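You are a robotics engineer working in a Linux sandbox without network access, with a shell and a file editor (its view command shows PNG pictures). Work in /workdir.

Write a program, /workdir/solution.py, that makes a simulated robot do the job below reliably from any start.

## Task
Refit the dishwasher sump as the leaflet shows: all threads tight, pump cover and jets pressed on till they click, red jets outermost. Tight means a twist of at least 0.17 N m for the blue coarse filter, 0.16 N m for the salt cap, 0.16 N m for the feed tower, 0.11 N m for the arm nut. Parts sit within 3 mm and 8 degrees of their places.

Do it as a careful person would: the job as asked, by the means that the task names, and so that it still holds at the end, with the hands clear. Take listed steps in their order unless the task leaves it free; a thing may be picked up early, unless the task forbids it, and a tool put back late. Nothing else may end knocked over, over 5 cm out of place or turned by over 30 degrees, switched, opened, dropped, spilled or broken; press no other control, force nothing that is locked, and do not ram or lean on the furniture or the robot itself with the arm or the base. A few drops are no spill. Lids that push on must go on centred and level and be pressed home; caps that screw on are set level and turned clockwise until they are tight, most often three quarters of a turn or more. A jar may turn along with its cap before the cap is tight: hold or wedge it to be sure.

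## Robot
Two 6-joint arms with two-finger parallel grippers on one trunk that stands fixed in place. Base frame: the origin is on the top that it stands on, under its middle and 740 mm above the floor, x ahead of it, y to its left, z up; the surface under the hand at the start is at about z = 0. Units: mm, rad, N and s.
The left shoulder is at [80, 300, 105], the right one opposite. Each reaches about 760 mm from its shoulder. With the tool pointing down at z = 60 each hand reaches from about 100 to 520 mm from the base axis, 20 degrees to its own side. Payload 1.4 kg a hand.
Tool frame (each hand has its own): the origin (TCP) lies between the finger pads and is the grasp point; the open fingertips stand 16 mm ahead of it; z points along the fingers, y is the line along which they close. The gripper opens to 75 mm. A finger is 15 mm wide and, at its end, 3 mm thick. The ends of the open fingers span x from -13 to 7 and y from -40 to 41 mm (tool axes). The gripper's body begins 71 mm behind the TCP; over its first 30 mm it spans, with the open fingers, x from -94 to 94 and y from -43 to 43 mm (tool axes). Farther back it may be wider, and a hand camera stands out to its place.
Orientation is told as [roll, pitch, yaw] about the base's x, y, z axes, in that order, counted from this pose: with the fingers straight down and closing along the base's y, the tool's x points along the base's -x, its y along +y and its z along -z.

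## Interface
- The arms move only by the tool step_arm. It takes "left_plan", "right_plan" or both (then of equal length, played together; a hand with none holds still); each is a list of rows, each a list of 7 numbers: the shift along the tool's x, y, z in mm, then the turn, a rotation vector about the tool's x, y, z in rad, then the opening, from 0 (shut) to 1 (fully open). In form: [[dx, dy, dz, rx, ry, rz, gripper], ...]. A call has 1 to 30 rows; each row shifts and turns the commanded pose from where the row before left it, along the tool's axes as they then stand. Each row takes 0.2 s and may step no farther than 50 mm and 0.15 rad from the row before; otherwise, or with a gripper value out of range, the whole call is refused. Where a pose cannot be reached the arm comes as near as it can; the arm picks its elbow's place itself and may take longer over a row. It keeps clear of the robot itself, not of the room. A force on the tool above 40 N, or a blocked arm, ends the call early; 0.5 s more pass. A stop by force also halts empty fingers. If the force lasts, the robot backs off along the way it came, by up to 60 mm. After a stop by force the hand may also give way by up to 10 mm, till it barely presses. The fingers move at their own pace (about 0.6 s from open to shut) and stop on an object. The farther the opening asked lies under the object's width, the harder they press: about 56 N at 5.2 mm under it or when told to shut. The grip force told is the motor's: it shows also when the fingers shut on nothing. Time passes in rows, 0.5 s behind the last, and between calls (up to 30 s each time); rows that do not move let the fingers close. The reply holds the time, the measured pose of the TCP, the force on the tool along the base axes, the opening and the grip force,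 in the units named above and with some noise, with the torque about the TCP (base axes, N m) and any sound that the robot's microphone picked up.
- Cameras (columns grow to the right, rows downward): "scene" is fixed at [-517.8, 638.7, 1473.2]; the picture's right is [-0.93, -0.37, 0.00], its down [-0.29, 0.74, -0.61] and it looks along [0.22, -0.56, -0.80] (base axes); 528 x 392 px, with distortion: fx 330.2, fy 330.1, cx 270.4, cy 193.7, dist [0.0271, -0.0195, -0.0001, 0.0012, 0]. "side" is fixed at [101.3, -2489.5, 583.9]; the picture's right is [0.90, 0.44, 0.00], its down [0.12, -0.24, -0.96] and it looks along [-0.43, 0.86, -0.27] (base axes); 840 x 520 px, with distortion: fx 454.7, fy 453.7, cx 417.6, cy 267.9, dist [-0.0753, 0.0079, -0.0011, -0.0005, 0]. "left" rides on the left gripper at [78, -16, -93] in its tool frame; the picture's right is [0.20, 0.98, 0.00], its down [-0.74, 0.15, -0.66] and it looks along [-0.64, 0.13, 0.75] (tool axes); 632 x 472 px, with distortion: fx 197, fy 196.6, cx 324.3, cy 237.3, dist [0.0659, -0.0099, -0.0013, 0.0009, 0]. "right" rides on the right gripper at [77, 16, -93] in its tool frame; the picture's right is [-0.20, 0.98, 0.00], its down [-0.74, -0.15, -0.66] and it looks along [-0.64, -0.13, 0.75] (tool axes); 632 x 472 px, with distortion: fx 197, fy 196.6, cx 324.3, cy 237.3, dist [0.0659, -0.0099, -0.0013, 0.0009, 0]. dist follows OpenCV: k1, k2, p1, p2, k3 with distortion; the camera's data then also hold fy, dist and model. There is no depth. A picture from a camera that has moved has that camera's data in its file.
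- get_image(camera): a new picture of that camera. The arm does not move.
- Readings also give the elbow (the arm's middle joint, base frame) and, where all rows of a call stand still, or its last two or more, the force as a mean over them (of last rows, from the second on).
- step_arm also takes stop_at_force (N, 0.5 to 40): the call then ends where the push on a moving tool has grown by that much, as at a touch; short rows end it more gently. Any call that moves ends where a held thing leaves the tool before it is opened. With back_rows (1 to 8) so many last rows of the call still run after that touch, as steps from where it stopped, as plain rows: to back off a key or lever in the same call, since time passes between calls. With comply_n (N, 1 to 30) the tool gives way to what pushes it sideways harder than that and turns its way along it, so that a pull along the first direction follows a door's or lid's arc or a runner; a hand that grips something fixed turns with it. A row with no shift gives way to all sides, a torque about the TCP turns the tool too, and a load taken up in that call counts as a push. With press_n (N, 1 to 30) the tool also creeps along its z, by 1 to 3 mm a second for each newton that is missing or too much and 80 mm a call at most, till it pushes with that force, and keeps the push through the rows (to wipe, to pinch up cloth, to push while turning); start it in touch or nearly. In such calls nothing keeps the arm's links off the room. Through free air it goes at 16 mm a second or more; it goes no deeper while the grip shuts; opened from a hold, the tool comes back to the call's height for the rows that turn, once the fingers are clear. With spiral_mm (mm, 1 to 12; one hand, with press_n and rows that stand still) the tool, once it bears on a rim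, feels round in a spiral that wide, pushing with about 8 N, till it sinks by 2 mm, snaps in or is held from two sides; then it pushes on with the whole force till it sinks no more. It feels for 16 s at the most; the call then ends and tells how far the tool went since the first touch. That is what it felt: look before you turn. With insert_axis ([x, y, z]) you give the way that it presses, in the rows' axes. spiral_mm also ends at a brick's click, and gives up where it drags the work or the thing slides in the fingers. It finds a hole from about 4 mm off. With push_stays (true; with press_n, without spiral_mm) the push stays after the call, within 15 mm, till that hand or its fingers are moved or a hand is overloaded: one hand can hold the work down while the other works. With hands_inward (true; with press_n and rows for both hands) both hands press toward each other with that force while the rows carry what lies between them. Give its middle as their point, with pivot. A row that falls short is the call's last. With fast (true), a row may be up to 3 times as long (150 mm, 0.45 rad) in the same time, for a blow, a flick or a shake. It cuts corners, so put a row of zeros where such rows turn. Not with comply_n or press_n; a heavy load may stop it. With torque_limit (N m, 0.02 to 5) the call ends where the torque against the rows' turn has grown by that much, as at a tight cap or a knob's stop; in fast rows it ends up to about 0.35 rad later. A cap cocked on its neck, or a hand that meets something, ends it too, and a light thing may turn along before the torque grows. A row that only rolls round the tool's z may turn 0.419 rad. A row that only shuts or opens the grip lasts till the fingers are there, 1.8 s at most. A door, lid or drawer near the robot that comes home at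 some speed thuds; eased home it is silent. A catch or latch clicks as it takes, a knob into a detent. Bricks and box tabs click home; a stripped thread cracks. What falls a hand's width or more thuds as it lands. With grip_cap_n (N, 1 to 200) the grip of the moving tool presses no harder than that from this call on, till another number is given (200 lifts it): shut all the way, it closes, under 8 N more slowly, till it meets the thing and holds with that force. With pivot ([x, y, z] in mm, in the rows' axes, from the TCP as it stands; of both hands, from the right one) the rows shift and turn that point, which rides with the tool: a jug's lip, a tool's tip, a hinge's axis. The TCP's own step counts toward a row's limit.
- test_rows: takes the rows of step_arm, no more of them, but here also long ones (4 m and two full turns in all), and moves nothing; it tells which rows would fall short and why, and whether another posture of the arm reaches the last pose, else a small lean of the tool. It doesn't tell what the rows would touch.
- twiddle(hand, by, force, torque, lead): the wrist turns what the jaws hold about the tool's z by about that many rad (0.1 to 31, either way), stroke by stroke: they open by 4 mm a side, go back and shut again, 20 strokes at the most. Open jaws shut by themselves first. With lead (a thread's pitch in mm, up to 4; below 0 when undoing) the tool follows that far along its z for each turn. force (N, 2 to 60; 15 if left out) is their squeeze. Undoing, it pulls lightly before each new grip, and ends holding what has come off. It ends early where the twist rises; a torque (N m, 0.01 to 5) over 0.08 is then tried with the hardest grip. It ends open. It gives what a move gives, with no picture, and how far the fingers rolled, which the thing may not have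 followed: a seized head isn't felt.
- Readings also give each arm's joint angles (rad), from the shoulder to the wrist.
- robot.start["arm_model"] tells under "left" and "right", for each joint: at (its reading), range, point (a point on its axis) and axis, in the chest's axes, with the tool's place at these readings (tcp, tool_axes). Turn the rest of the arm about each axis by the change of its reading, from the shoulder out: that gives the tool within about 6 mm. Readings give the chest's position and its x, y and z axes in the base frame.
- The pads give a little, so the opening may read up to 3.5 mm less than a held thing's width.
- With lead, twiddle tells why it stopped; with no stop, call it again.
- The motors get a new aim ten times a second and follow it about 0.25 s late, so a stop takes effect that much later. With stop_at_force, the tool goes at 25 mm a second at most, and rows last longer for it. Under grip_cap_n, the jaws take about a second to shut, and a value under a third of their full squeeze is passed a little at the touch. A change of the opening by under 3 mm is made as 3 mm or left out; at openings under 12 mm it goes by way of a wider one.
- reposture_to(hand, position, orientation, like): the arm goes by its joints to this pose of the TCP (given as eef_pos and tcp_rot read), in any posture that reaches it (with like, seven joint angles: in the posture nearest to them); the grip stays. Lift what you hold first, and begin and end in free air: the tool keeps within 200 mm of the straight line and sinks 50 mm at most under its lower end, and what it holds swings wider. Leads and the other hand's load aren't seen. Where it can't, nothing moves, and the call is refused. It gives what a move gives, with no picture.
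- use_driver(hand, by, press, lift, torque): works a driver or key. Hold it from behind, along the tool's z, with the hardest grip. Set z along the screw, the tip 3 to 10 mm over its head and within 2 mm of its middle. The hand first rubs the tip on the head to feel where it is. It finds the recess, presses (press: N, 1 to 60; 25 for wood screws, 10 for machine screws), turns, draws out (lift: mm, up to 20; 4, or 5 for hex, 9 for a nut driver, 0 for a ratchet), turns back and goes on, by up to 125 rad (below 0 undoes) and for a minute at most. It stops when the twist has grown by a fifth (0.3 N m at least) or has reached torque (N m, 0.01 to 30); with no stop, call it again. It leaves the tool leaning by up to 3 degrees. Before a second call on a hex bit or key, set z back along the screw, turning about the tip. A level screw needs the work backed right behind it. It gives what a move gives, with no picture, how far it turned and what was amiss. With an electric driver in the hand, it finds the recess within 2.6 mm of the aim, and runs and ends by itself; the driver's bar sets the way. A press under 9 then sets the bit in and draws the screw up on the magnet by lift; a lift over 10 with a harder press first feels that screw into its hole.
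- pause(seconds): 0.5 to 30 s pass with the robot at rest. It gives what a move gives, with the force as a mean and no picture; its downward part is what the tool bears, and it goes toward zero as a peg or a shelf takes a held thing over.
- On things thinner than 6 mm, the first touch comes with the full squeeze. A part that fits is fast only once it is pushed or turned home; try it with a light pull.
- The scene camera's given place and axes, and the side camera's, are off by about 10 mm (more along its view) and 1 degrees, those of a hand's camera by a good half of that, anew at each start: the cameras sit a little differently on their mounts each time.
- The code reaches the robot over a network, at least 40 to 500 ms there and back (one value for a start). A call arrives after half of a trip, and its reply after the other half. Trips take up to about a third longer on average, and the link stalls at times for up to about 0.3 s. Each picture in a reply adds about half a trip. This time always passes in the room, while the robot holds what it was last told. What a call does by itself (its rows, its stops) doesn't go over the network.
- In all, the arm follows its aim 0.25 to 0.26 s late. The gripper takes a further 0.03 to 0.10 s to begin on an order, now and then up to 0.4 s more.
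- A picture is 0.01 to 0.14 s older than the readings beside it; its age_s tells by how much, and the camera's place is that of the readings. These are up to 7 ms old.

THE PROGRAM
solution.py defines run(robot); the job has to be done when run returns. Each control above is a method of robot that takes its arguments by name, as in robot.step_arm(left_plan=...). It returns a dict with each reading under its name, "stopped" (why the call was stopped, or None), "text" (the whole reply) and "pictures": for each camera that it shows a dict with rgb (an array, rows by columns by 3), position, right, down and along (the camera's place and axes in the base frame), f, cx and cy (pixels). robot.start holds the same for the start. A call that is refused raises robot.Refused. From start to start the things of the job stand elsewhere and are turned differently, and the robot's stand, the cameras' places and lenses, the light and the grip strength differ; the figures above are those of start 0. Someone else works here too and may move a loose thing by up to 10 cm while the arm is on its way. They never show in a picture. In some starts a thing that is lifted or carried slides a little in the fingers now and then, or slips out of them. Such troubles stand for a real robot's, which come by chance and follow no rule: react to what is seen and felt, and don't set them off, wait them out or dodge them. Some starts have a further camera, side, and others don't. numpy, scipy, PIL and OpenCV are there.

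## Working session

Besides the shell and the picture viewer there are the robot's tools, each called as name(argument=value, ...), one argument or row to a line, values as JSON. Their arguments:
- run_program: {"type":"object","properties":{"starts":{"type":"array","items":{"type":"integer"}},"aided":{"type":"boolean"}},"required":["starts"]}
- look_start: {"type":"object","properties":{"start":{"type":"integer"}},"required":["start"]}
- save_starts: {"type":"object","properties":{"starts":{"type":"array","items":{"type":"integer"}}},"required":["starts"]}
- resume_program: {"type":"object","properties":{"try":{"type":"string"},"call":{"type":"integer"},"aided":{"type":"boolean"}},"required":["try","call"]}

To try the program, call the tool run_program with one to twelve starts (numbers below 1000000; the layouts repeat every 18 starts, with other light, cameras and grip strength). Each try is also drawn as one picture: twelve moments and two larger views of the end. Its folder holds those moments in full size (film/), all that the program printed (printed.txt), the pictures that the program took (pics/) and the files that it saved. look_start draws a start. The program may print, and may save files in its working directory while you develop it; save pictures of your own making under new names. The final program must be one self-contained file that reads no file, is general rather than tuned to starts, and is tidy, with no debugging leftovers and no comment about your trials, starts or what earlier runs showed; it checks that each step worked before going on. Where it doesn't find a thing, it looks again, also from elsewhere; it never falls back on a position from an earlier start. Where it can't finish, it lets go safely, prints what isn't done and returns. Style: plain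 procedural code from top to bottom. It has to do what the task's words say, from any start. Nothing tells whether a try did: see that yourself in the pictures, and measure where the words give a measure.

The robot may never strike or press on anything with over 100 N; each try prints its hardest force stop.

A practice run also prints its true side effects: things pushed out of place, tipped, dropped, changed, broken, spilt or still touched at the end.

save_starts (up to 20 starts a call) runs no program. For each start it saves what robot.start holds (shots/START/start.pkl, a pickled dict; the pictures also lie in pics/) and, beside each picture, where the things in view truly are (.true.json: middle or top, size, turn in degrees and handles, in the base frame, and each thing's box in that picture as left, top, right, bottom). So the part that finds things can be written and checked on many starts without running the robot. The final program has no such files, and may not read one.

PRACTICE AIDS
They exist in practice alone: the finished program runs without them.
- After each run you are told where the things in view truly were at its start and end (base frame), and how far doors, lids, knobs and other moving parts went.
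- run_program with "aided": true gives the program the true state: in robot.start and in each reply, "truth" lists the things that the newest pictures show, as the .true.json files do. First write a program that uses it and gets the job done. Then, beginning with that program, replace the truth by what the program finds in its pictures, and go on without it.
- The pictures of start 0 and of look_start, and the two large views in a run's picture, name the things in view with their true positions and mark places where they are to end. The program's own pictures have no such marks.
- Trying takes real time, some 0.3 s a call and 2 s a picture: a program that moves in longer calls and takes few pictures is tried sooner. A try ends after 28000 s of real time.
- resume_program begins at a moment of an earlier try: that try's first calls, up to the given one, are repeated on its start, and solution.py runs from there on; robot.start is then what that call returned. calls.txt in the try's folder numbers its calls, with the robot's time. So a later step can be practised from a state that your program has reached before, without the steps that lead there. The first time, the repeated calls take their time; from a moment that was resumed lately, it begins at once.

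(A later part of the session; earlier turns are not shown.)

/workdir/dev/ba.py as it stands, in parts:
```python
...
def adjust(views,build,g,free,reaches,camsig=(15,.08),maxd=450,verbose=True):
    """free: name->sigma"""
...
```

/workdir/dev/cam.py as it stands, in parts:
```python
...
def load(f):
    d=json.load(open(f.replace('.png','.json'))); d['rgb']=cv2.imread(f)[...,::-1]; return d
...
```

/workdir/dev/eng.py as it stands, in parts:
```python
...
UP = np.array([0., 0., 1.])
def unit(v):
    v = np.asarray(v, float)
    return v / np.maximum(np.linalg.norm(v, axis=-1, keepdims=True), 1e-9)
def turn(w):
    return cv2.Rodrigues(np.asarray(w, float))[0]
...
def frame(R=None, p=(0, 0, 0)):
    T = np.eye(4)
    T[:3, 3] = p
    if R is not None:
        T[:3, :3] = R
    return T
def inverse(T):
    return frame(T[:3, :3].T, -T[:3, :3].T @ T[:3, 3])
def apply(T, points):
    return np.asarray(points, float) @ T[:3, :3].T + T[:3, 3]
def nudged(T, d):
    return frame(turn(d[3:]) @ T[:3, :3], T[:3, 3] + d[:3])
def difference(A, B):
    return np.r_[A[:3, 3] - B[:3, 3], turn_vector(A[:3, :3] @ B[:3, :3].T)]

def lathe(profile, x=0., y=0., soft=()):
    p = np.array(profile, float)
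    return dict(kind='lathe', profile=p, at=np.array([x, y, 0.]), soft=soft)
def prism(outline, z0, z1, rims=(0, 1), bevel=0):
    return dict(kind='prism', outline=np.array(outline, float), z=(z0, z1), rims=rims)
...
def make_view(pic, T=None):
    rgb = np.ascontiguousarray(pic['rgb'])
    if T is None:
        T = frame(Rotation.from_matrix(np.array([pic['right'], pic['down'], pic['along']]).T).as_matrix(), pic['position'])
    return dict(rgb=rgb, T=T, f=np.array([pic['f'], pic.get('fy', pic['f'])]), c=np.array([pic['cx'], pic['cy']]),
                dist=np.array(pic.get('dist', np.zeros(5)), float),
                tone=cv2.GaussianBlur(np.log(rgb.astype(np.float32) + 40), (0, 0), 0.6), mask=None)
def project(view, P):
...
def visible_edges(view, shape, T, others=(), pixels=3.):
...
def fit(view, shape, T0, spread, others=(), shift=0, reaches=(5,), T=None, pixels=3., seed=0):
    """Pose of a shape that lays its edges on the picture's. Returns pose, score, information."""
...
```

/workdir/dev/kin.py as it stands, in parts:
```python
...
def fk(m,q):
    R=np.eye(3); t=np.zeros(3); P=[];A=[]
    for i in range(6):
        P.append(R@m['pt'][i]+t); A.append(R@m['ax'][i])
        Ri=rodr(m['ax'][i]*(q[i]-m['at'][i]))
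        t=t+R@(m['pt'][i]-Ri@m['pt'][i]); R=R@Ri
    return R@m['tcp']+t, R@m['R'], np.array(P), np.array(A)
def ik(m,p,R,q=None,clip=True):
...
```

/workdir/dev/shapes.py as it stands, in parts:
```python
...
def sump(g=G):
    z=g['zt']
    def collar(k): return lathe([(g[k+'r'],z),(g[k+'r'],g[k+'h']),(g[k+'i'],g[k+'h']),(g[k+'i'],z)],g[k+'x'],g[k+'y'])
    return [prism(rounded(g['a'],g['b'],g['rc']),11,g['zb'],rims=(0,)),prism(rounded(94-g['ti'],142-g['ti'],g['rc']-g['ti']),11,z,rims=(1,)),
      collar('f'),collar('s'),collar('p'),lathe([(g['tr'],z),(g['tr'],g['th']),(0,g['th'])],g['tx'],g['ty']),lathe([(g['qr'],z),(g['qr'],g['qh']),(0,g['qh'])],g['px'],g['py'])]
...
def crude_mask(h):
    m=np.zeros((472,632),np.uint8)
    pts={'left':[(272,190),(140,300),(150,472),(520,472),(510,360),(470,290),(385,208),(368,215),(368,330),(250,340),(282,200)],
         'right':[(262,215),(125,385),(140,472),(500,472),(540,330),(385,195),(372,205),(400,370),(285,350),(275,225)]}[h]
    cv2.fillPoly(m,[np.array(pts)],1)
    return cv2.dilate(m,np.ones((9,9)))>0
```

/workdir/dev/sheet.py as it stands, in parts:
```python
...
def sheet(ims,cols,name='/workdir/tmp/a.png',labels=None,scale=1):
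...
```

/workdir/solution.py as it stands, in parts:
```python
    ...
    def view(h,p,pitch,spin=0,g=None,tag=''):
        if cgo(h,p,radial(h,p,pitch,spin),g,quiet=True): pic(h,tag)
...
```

View /workdir/tmp/a.png

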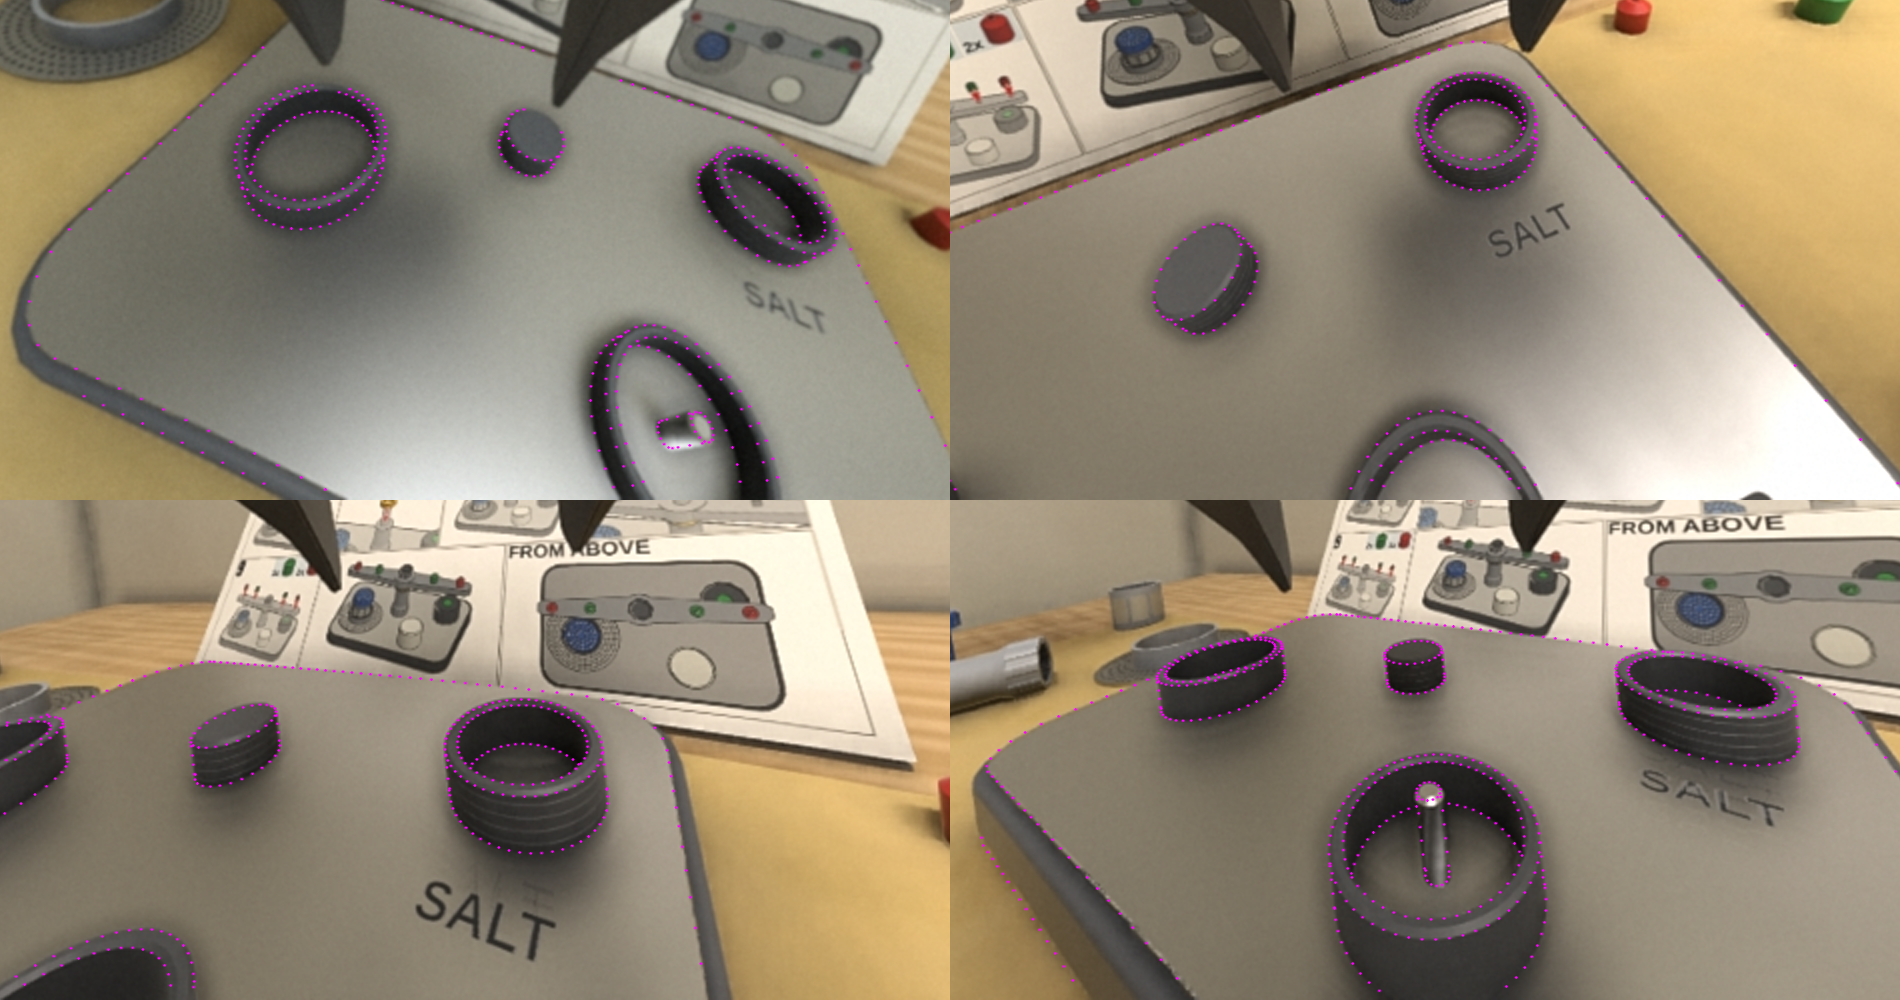

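```bash
cd /workdir/dev; cat >> shapes.py <<'EOF'
GP=dict(sv_r=52,sv_t=2,sv_o=31,sv_i=28,sv_h=16, ff_r=23,ff_i=20,ff_h=42,ff_a=5,ff_b=35, bl_r=24.5,bl_b=18.5,bl_z=39,bl_h=52,
 tw_r=17.5,tw_a=18,tw_b=22,tw_s=15,tw_c=58,tw_d=62,tw_f=18,tw_p=8,tw_h=104, rg_r=16,rg_i=8.4,rg_h=9,pg_r=14, nt_r=14.3,nt_h=20,nt_c=18.5,nt_t=13,
 st_r=18,st_i=15,st_h=25,st_f=2, cv_r=25.5,cv_h=33,cv_c=31,cv_t=23.5, cp_r=25.3,cp_h=31,cp_c=29,cp_t=23.5,cp_g=9, im_r=17,im_t=2,im_s=7,im_h=27,
 jt_r=8,jt_a=13.5,jt_t=4,jt_h=18,jt_i=4.3,jt_o=1.6, ar_r=23,ar_i=8.5,ar_h=15,ar_t=14,ar_w=19,ar_v=12,ar_l=140,ar_e=5,ar_n=4,ar_a=70,ar_b=130,ar_z=25)
def parts(g):
    class O: pass
    o=O(); o.__dict__.update(g)
    wing=[(0,-o.ar_w),(o.ar_l,-o.ar_v),(148,-o.ar_e),(148,o.ar_e),(o.ar_l,o.ar_v),(0,o.ar_w)]
    w0=o.ar_w+(o.ar_v-o.ar_w)*12/o.ar_l
    wing[0]=(12,-w0);wing[-1]=(12,w0)
    return {
 'flat sieve':[lathe([(o.sv_i,0),(o.sv_r,0),(o.sv_r,o.sv_t),(o.sv_o,o.sv_t),(o.sv_o,o.sv_h),(o.sv_i,o.sv_h),(o.sv_i,0)],soft=(6,))],
 'fine filter':[lathe([(o.ff_i,0),(o.ff_r,0),(o.ff_r,o.ff_a),(o.ff_r,o.ff_b),(o.ff_r,o.ff_h),(o.ff_i,o.ff_h),(o.ff_i,o.ff_b),(o.ff_i,0)],soft=(7,))],
 'blue coarse filter':[lathe([(0,0),(o.bl_b,0),(o.bl_b,o.bl_z),(o.bl_r,o.bl_z),(o.bl_r,o.bl_h),(0,o.bl_h)])],
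 'feed tower':[lathe([(0,12),(13,12),(13,0),(o.tw_r,0),(o.tw_r,o.tw_a),(o.tw_s,o.tw_b),(o.tw_s,o.tw_c),(o.tw_f,o.tw_c),(o.tw_f,o.tw_d),(o.tw_p,o.tw_d),(o.tw_p,o.tw_h),(0,o.tw_h)],soft=(1,))],
 'yellow bearing ring':[lathe([(o.rg_i,0),(o.rg_r,0),(o.rg_r,o.rg_h),(o.rg_i,o.rg_h),(o.rg_i,0)],soft=(4,))],
 'peg':[lathe([(o.pg_r,0),(o.pg_r,10),(0,10)])],
 'arm nut':[lathe([(0,0),(o.nt_r,0),(o.nt_r,o.nt_c),(o.nt_t,o.nt_h),(0,o.nt_h)])],
 'salt strainer':[lathe([(0,0),(o.st_r,0),(o.st_r,o.st_h),(o.st_i,o.st_h),(o.st_i,o.st_f),(0,o.st_f)])],
 'pump cover':[lathe([(0,0),(o.cv_r,0),(o.cv_r,o.cv_c),(o.cv_t,o.cv_h),(0,o.cv_h)])],
 'salt cap':[lathe([(0,0),(o.cp_r,0),(o.cp_r,o.cp_c),(o.cp_t,o.cp_h),(o.cp_g,o.cp_h),(0,o.cp_h)])],
 'pump impeller':[lathe([(0,0),(o.im_r,0),(o.im_r,o.im_t),(o.im_s,o.im_t),(o.im_s,o.im_h),(0,o.im_h)])],
 'jet':[lathe([(0,10),(o.jt_i,10),(o.jt_i,0),(o.jt_r,0),(o.jt_r,o.jt_a),(o.jt_t,o.jt_h),(o.jt_o,o.jt_h),(0,o.jt_h)],soft=(1,))],
 'spray arm':[lathe([(o.ar_i,0),(o.ar_r,0),(o.ar_r,o.ar_h),(o.ar_i,o.ar_h),(o.ar_i,0)],soft=(4,)),prism(wing,0,o.ar_t),prism(-np.array(wing),0,o.ar_t)]+[lathe([(o.ar_n,o.ar_t),(o.ar_n,o.ar_z),(0,o.ar_z)],x,0) for x in (o.ar_a,-o.ar_a,o.ar_b,-o.ar_b)],
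 }
EOF
cat > calib.py <<'EOF'
from eng import *
import kin
from scipy.optimize import least_squares
def mount(p): 
    return inverse(frame(p['pose'][1],p['pose'][0]))@make_view(p)['T']
def torques(m,q):
    p,R,P,A=kin.fk(m,q)
    pts=[(P[1]+P[2])/2,(P[2]+P[3])/2,P[4],p-110*R[:,2]]; ms=[1.5,1.0,.8,.9]; first=[1,2,3,5]
    return np.array([sum(mm*np.cross(c-P[i],[0,0,-9.81])@A[i] for c,mm,f in zip(pts,ms,first) if f>=i) for i in range(6)])/1000
def predict(m,p,x):
    q=p['qq']; pt,R,P,A=kin.fk(m,q)
    dq=x[:6]+x[12:18]*p['tau']+x[18:24]*np.tanh(p['tau']/.15)
    d=np.r_[np.cross(A,pt-P).T@dq,A.T@dq]
    T=nudged(frame(p['pose'][1],p['pose'][0]),d)
    return T@nudged(p['mount'],x[6:12])
def prep(m,p):
    p['qq']=kin.ik(m,*p['pose'],p['q'],clip=False)[0]; p['tau']=torques(m,p['qq']); p['mount']=mount(p)
def calibrate(m,ps,Ts,sig):
    f=lambda x:np.r_[np.concatenate([difference(predict(m,p,x),T)*[1,1,1,200,200,200] for p,T in zip(ps,Ts)]),x/sig]
    r=least_squares(f,np.zeros(24),x_scale=sig,loss='soft_l1')
    return r.x,r.fun[:-24].reshape(-1,6)
SIG=np.r_[[.04]*6,[4]*3,[.01]*3,[.005]*6,[.005]*6]
EOF
cat > t4.py <<'EOF'
from ba import *
from calib import *
import json
D=pickle.load(open('../runs/005_start0/log.pkl','rb')); L=D['pics']
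cams,g=pickle.load(open('cams1.pkl','rb'))
truth=json.load(open('../shots/0/pics/000_right.true.json'))['things']+[dict(name='yellow bearing ring',centre=[253,245,26],foot_top_z=[21,30],tilt=0),dict(name='peg',centre=[253,245,26],foot_top_z=[11,21],tilt=0)]
g.update(GP); objs=[]
for i,t in enumerate(truth):
    n='jet' if 'jet' in t['name'] else t['name']
    if n in parts(g):
        R=np.eye(3); p=[*t['centre'][:2],t['foot_top_z'][0]]
        if t['tilt']==180: R=turn([np.pi,0,0]); p[2]=18
        if n=='spray arm': R=turn([0,0,np.pi/2])
        if n=='feed tower':
            a=np.radians(155); R=turn([0,0,a])@turn([0,np.radians(91),0]); p=np.array(t['centre'])-52*R[:,2]
        objs.append((n,frame(R,p)))
        for j in range(6): g[f'o{len(objs)}_{j}']=0.
T0=frame(None,[400,10,0])
def build(g):
    S=parts(g)
    return [(sump(g),T0)]+[(S[n],nudged(T,np.array([g[f'o{i+1}_{j}'] for j in range(6)]))) for i,(n,T) in enumerate(objs)]
ks=list(range(0,55))
for k in ks: prep(D['m'][L[k]['hand']],L[k])
def cal(cams):
    X={}
    for h in ('left','right'):
        kk=[k for k in cams if L[k]['hand']==h]
        X[h],r=calibrate(D['m'][h],[L[k] for k in kk],[cams[k] for k in kk],SIG)
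        print(h,'off',np.degrees(X[h][:6]),'mount',X[h][6:9],np.degrees(X[h][9:12]),'flex',np.degrees(X[h][12:18]),'play',np.degrees(X[h][18:]),'rms',r.std(0))
    return X
X=cal(cams)
V=[]
for k in ks:
    h=L[k]['hand']; v=make_view(L[k],cams[k] if k in cams else predict(D['m'][h],L[k],X[h])); v['mask']=crude_mask(h); V.append(v)
# whole scene as one rigid thing
import eng
def scene_edges(view,items,T,others=(),pixels=3.):
    out=[]
    for k,(s,S) in enumerate(items):
        if np.linalg.norm(S[:3,3]-view['T'][:3,3])>500: continue
        P,t=_ve(view,s,T@S,[(a,T@b) for j,(a,b) in enumerate(items) if j!=k],pixels)
        out.append((apply(S,P),t@S[:3,:3].T))
    return [np.vstack(x) for x in zip(*out)]
_ve=eng.visible_edges
def locate(v,items,sig,**k):
    c=frame(None,v['T'][:3,3]); eng.visible_edges=scene_edges
    T,s,H=fit(v,[(a,inverse(c)@b) for a,b in items],c,sig,**k)
    eng.visible_edges=_ve
    v['T']=c@inverse(T)@v['T']; return s
items=build(g)
print([round(locate(v,items,[3,3,3,.015,.015,.015],shift=8,reaches=(6,3)),2) for v in V])
free={k:1. for k in g if k not in 'ab'}
for k in g:
    if k[0]=='o' and k[1].isdigit():
        i,j=map(int,k[1:].split('_')); n=objs[i-1][0]
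        free[k]=[.3,.3,.1,1e-4,1e-4,1e-4][j]
        if n=='feed tower': free[k]=[1,1,1,.02,.02,.02][j]
for k in ['sv_h','ff_h','bl_h','tw_h','rg_h','nt_h','st_h','cv_h','cp_h','im_h','jt_h','ar_z','qh']: free[k]=.1
for rep in range(2):
    sc=adjust(V,build,g,free,[2,1.5,1.5],camsig=(5,.03))
    if rep==0: items=build(g); [locate(v,items,[2,2,2,.01,.01,.01],reaches=(4,)) for v in V]
print(sc); print({k:round(float(x),2) for k,x in g.items() if not (k[0]=='o' and k[1].isdigit())})
cams={k:v['T'] for k,v in zip(ks,V)}; X=cal(cams)
pickle.dump((cams,g,build(g),X),open('cams2.pkl','wb'))
EOF
time python3 t4.py
cat > t5.py <<'EOF'
from ba import *; from cam import virtual
L=pickle.load(open('../runs/005_start0/log.pkl','rb'))['pics']
cams,g,items,X=pickle.load(open('cams2.pkl','rb'))
def zoom(v,items,P,size,n=320):
    eye=v['T'][:3,3]; d=np.asarray(P,float)-eye; D=np.linalg.norm(d); d/=D
    u=unit(np.cross(d,UP)); w=np.cross(d,u); gg=(np.mgrid[0:n,0:n]-n/2)*size/n
    uv=project(v,P+gg[1][...,None]*u+gg[0][...,None]*w).astype(np.float32)
    im=cv2.remap(v['rgb'],uv[...,0],uv[...,1],cv2.INTER_CUBIC)
    for k,(s,T) in enumerate(items):
        Q=apply(T,visible_edges(v,s,T,[o for j,o in enumerate(items) if j!=k])[0])-eye
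        for q in Q: 
            if q@d>10: cv2.circle(im,tuple(((np.array([q@u,q@w])/(q@d)*D*n/size+n/2)*16).astype(int).clip(-99999,99999).tolist()),14,(255,0,255),-1,cv2.LINE_AA,4)
    return im
if __name__=='__main__':
    T={'sv':[433,245,19],'ff':[470,400,32],'bl':[325,415,37],'tw':[318,303,28],'ring':[253,245,26],'nut':[179,157,10],'str':[317,-173,24],'gj':[324,-235,20],'cov':[283,-309,28],'cap':[392,-378,27],'rj':[529,-340,9],'imp':[161,-72,14],'arm':[246,10,24],'ae':[246,120,24]}
    ims=[]
    for k,t,s in [(17,'sv',120),(20,'ff',70),(22,'bl',80),(25,'bl',80),(23,'tw',115),(25,'tw',115),(25,'ring',50),(27,'nut',50),(41,'str',55),(43,'gj',30),(45,'cov',70),(47,'cap',70),(49,'rj',30),(52,'imp',50),(53,'arm',80),(28,'ae',100),(25,'ae',90),(27,'ae',110)]:
        v=make_view(L[k],cams[k]); ims.append(zoom(v,items,np.array(T[t],float),s))
    sheet(ims,6)
EOF
python3 t5.py
```

```text
left off [ 0.53 -5.25  2.74 -3.15  0.    2.86] mount [-1.39 -3.58  1.44] [-0.29 -0.44  0.02] flex [-0.    0.22  0.11  0.37 -0.01  0.  ] play [-0.   -0.03  0.03 -0.02 -0.02  0.15] rms [1.6  2.22 0.89 0.97 0.57 0.65]
right off [ 1.   -1.76  1.04 -1.74  0.48 -1.91] mount [-2.11  1.21  2.76] [-0.02  0.02 -0.19] flex [-0.    0.1   0.05  0.03 -0.02  0.02] play [-0.   -0.02  0.01 -0.02 -0.07  0.1 ] rms [0.86 1.83 0.68 1.28 0.41 0.6 ]Traceback (most recent call last):
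  File "/workdir/dev/t4.py", line 51, in <module>
    print([round(locate(v,items,[3,3,3,.015,.015,.015],shift=8,reaches=(6,3)),2) for v in V])
                 ~~~~~~^^^^^^^^^^^^^^^^^^^^^^^^^^^^^^^^^^^^^^^^^^^^^^^^^^^^^^
  File "/workdir/dev/t4.py", line 47, in locate
    T,s,H=fit(v,[(a,inverse(c)@b) for a,b in items],c,sig,**k)
          ~~~^^^^^^^^^^^^^^^^^^^^^^^^^^^^^^^^^^^^^^^^^^^^^^^^^
  File "/workdir/dev/eng.py", line 202, in fit
    P, t = visible_edges(view, shape, T, others, pixels)
    ^^^^
ValueError: not enough values to unpack (expected 2, got 0)

real	0m2.451s
user	0m2.188s
sys	0m0.350s
Traceback (most recent call last):
  File "/workdir/dev/t5.py", line 3, in <module>
    cams,g,items,X=pickle.load(open('cams2.pkl','rb'))
                               ~~~~^^^^^^^^^^^^^^^^^^
FileNotFoundError: [Errno 2] No such file or directory: 'cams2.pkl'
```

View /workdir/tmp/a.png

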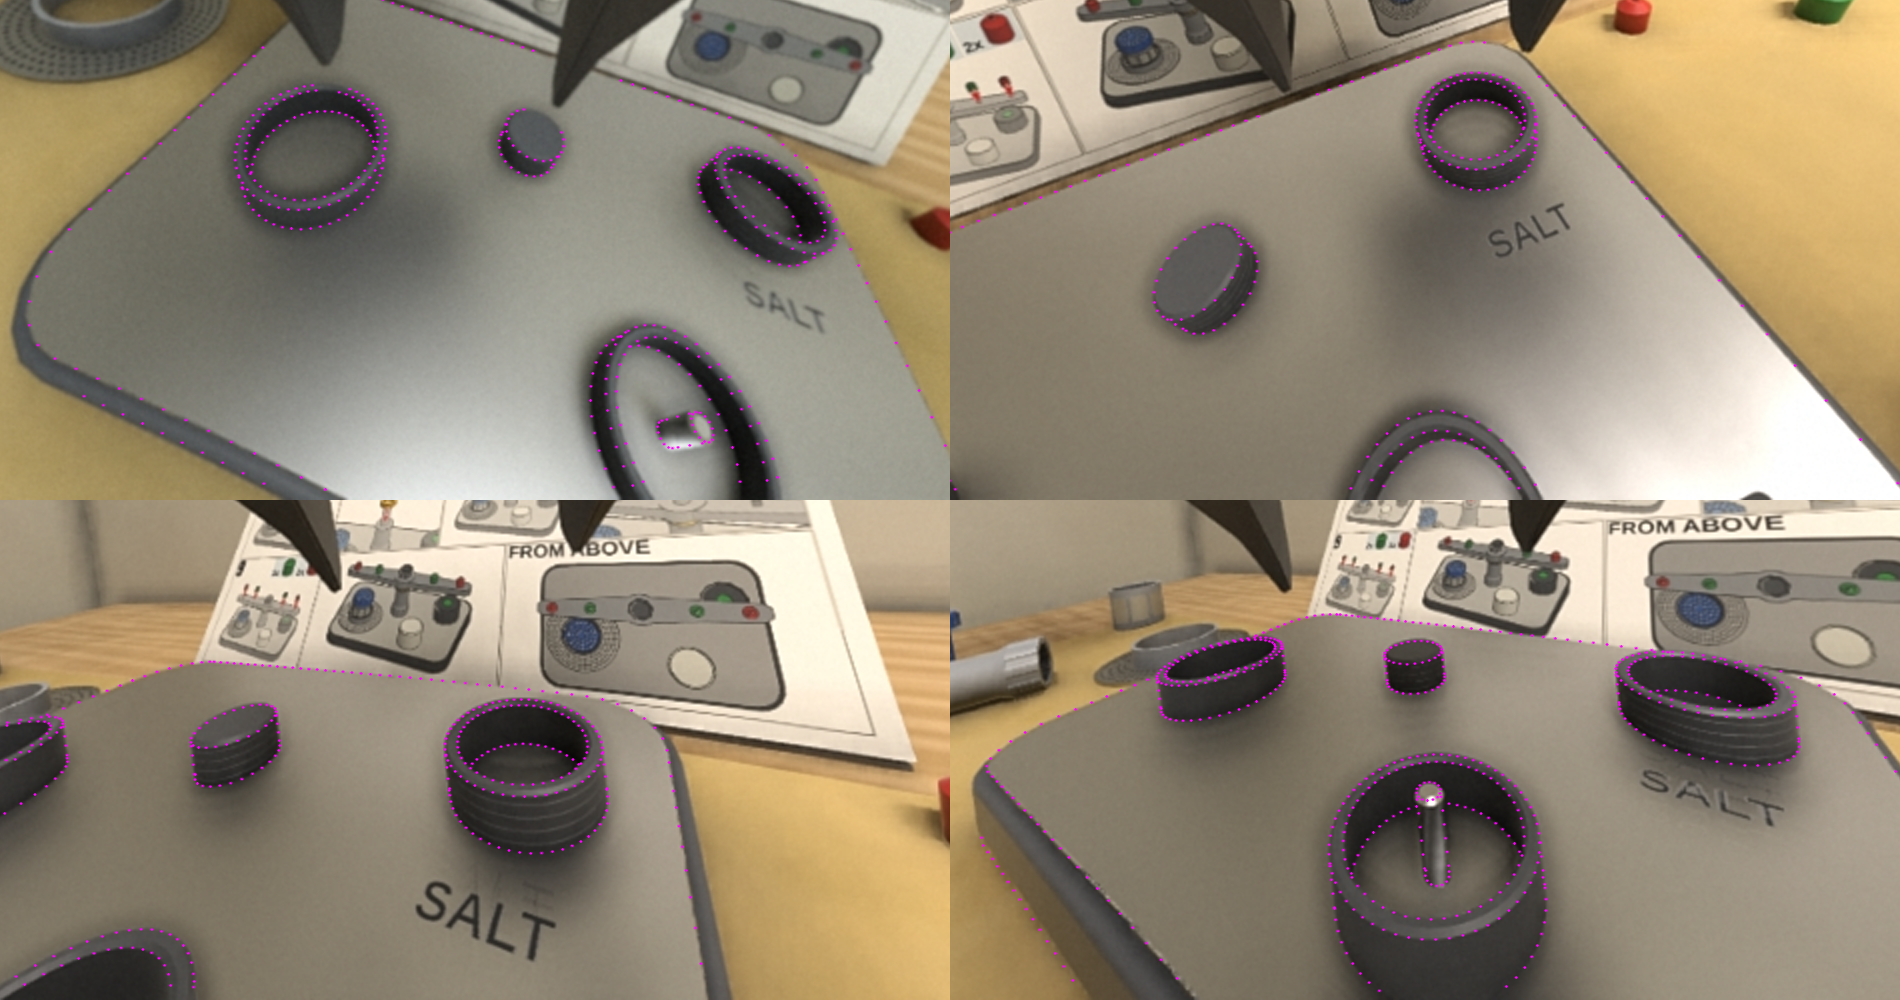

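```bash
cd /workdir/dev; sed -i "s/np.linalg.norm(S\[:3,3\]-view\['T'\]\[:3,3\])>500/np.linalg.norm((T@S)[:3,3]-view['T'][:3,3])>500/" t4.py; time python3 t4.py && python3 t5.py
```

```text
left off [ 0.53 -5.25  2.74 -3.15  0.    2.86] mount [-1.39 -3.58  1.44] [-0.29 -0.44  0.02] flex [-0.    0.22  0.11  0.37 -0.01  0.  ] play [-0.   -0.03  0.03 -0.02 -0.02  0.15] rms [1.6  2.22 0.89 0.97 0.57 0.65]
right off [ 1.   -1.76  1.04 -1.74  0.48 -1.91] mount [-2.11  1.21  2.76] [-0.02  0.02 -0.19] flex [-0.    0.1   0.05  0.03 -0.02  0.02] play [-0.   -0.02  0.01 -0.02 -0.07  0.1 ] rms [0.86 1.83 0.68 1.28 0.41 0.6 ]
[0.64, 0.49, 0.54, 0.53, 0.52, 0.5, 0.57, 0.54, 0.51, 0.56, 0.49, 0.51, 0.51, 0.57, 0.57, 0.53, 0.38, 0.4, 0.46, 0.54, 0.46, 0.43, 0.38, 0.46, 0.44, 0.43, 0.45, 0.42, 0.47, 0.49, 0.49, 0.61, 0.61, 0.69, 0.6, 0.59, 0.63, 0.66, 0.63, 0.56, 0.57, 0.63, 0.57, 0.63, 0.64, 0.63, 0.6, 0.62, 0.66, 0.67, 0.59, 0.51, 0.5, 0.56, 0.64]
2 0.576
1.5 0.597
1.5 0.603
2 0.611
1.5 0.618
1.5 0.623
[0.72 0.57 0.59 0.6  0.59 0.6  0.64 0.63 0.59 0.63 0.62 0.6  0.61 0.63 0.65 0.59 0.55 0.45 0.57 0.61 0.51 0.51 0.43 0.56 0.52 0.54 0.56 0.53 0.54 0.57 0.58 0.68 0.67 0.75 0.66 0.67 0.68 0.7  0.7
 0.62 0.67 0.69 0.68 0.71 0.71 0.7  0.68 0.71 0.71 0.69 0.67 0.63 0.62 0.69 0.71]
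{'zt': 34.73, 'zb': 31.0, 'ti': 3.75, 'rc': 30.97, 'fx': -18.08, 'fy': 82.11, 'fr': 26.43, 'fi': 23.36, 'fh': 49.5, 'sx': 36.12, 'sy': -100.49, 'sr': 21.95, 'si': 18.19, 'sh': 47.74, 'px': -52.17, 'py': -52.43, 'pr': 21.92, 'pi': 19.05, 'ph': 45.85, 'tx': 22.1, 'ty': -0.18, 'tr': 12.92, 'th': 47.4, 'qr': 2.81, 'qh': 52.31, 'a': 94.0, 'b': 142.0, 'sv_r': 52.24, 'sv_t': 1.65, 'sv_o': 30.03, 'sv_i': 27.09, 'sv_h': 15.68, 'ff_r': 22.88, 'ff_i': 19.47, 'ff_h': 41.85, 'ff_a': 2.15, 'ff_b': 34.76, 'bl_r': 24.66, 'bl_b': 18.93, 'bl_z': 40.38, 'bl_h': 51.9, 'tw_r': 17.87, 'tw_a': 16.57, 'tw_b': 22.63, 'tw_s': 15.12, 'tw_c': 57.95, 'tw_d': 62.21, 'tw_f': 16.82, 'tw_p': 8.03, 'tw_h': 104.0, 'rg_r': 16.13, 'rg_i': 8.0, 'rg_h': 8.88, 'pg_r': 13.96, 'nt_r': 14.99, 'nt_h': 20.01, 'nt_c': 16.63, 'nt_t': 12.22, 'st_r': 18.09, 'st_i': 14.71, 'st_h': 24.93, 'st_f': 4.06, 'cv_r': 25.34, 'cv_h': 33.0, 'cv_c': 30.28, 'cv_t': 23.16, 'cp_r': 25.95, 'cp_h': 30.91, 'cp_c': 28.67, 'cp_t': 23.99, 'cp_g': 9.09, 'im_r': 17.06, 'im_t': 3.22, 'im_s': 6.97, 'im_h': 26.84, 'jt_r': 7.74, 'jt_a': 13.51, 'jt_t': 3.67, 'jt_h': 18.04, 'jt_i': 4.01, 'jt_o': 1.69, 'ar_r': 23.14, 'ar_i': 7.91, 'ar_h': 17.71, 'ar_t': 15.01, 'ar_w': 18.4, 'ar_v': 11.68, 'ar_l': 140.12, 'ar_e': 5.62, 'ar_n': 3.73, 'ar_a': 68.65, 'ar_b': 129.38, 'ar_z': 24.79}
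left off [ 0.53 -3.36  3.82 -3.   -0.07  2.96] mount [-0.15 -1.87 -2.97] [-0.2  -0.74 -0.09] flex [-0.    0.16 -0.25  0.53  0.02  0.04] play [-0.   -0.03  0.03  0.    0.05  0.61] rms [1.37 3.12 2.06 1.06 1.28 0.93]
right off [ 0.53 -1.72  1.62 -1.55  0.1  -2.04] mount [-1.13  3.16  3.63] [ 0.04 -0.05 -0.3 ] flex [-0.    0.11 -0.14  0.61  0.02  0.03] play [ 0.   -0.02  0.02 -0.04  0.02  0.23] rms [1.14 2.59 0.99 1.67 0.92 0.78]
real	1m10.825s
user	1m20.876s
sys	0m3.035s
```

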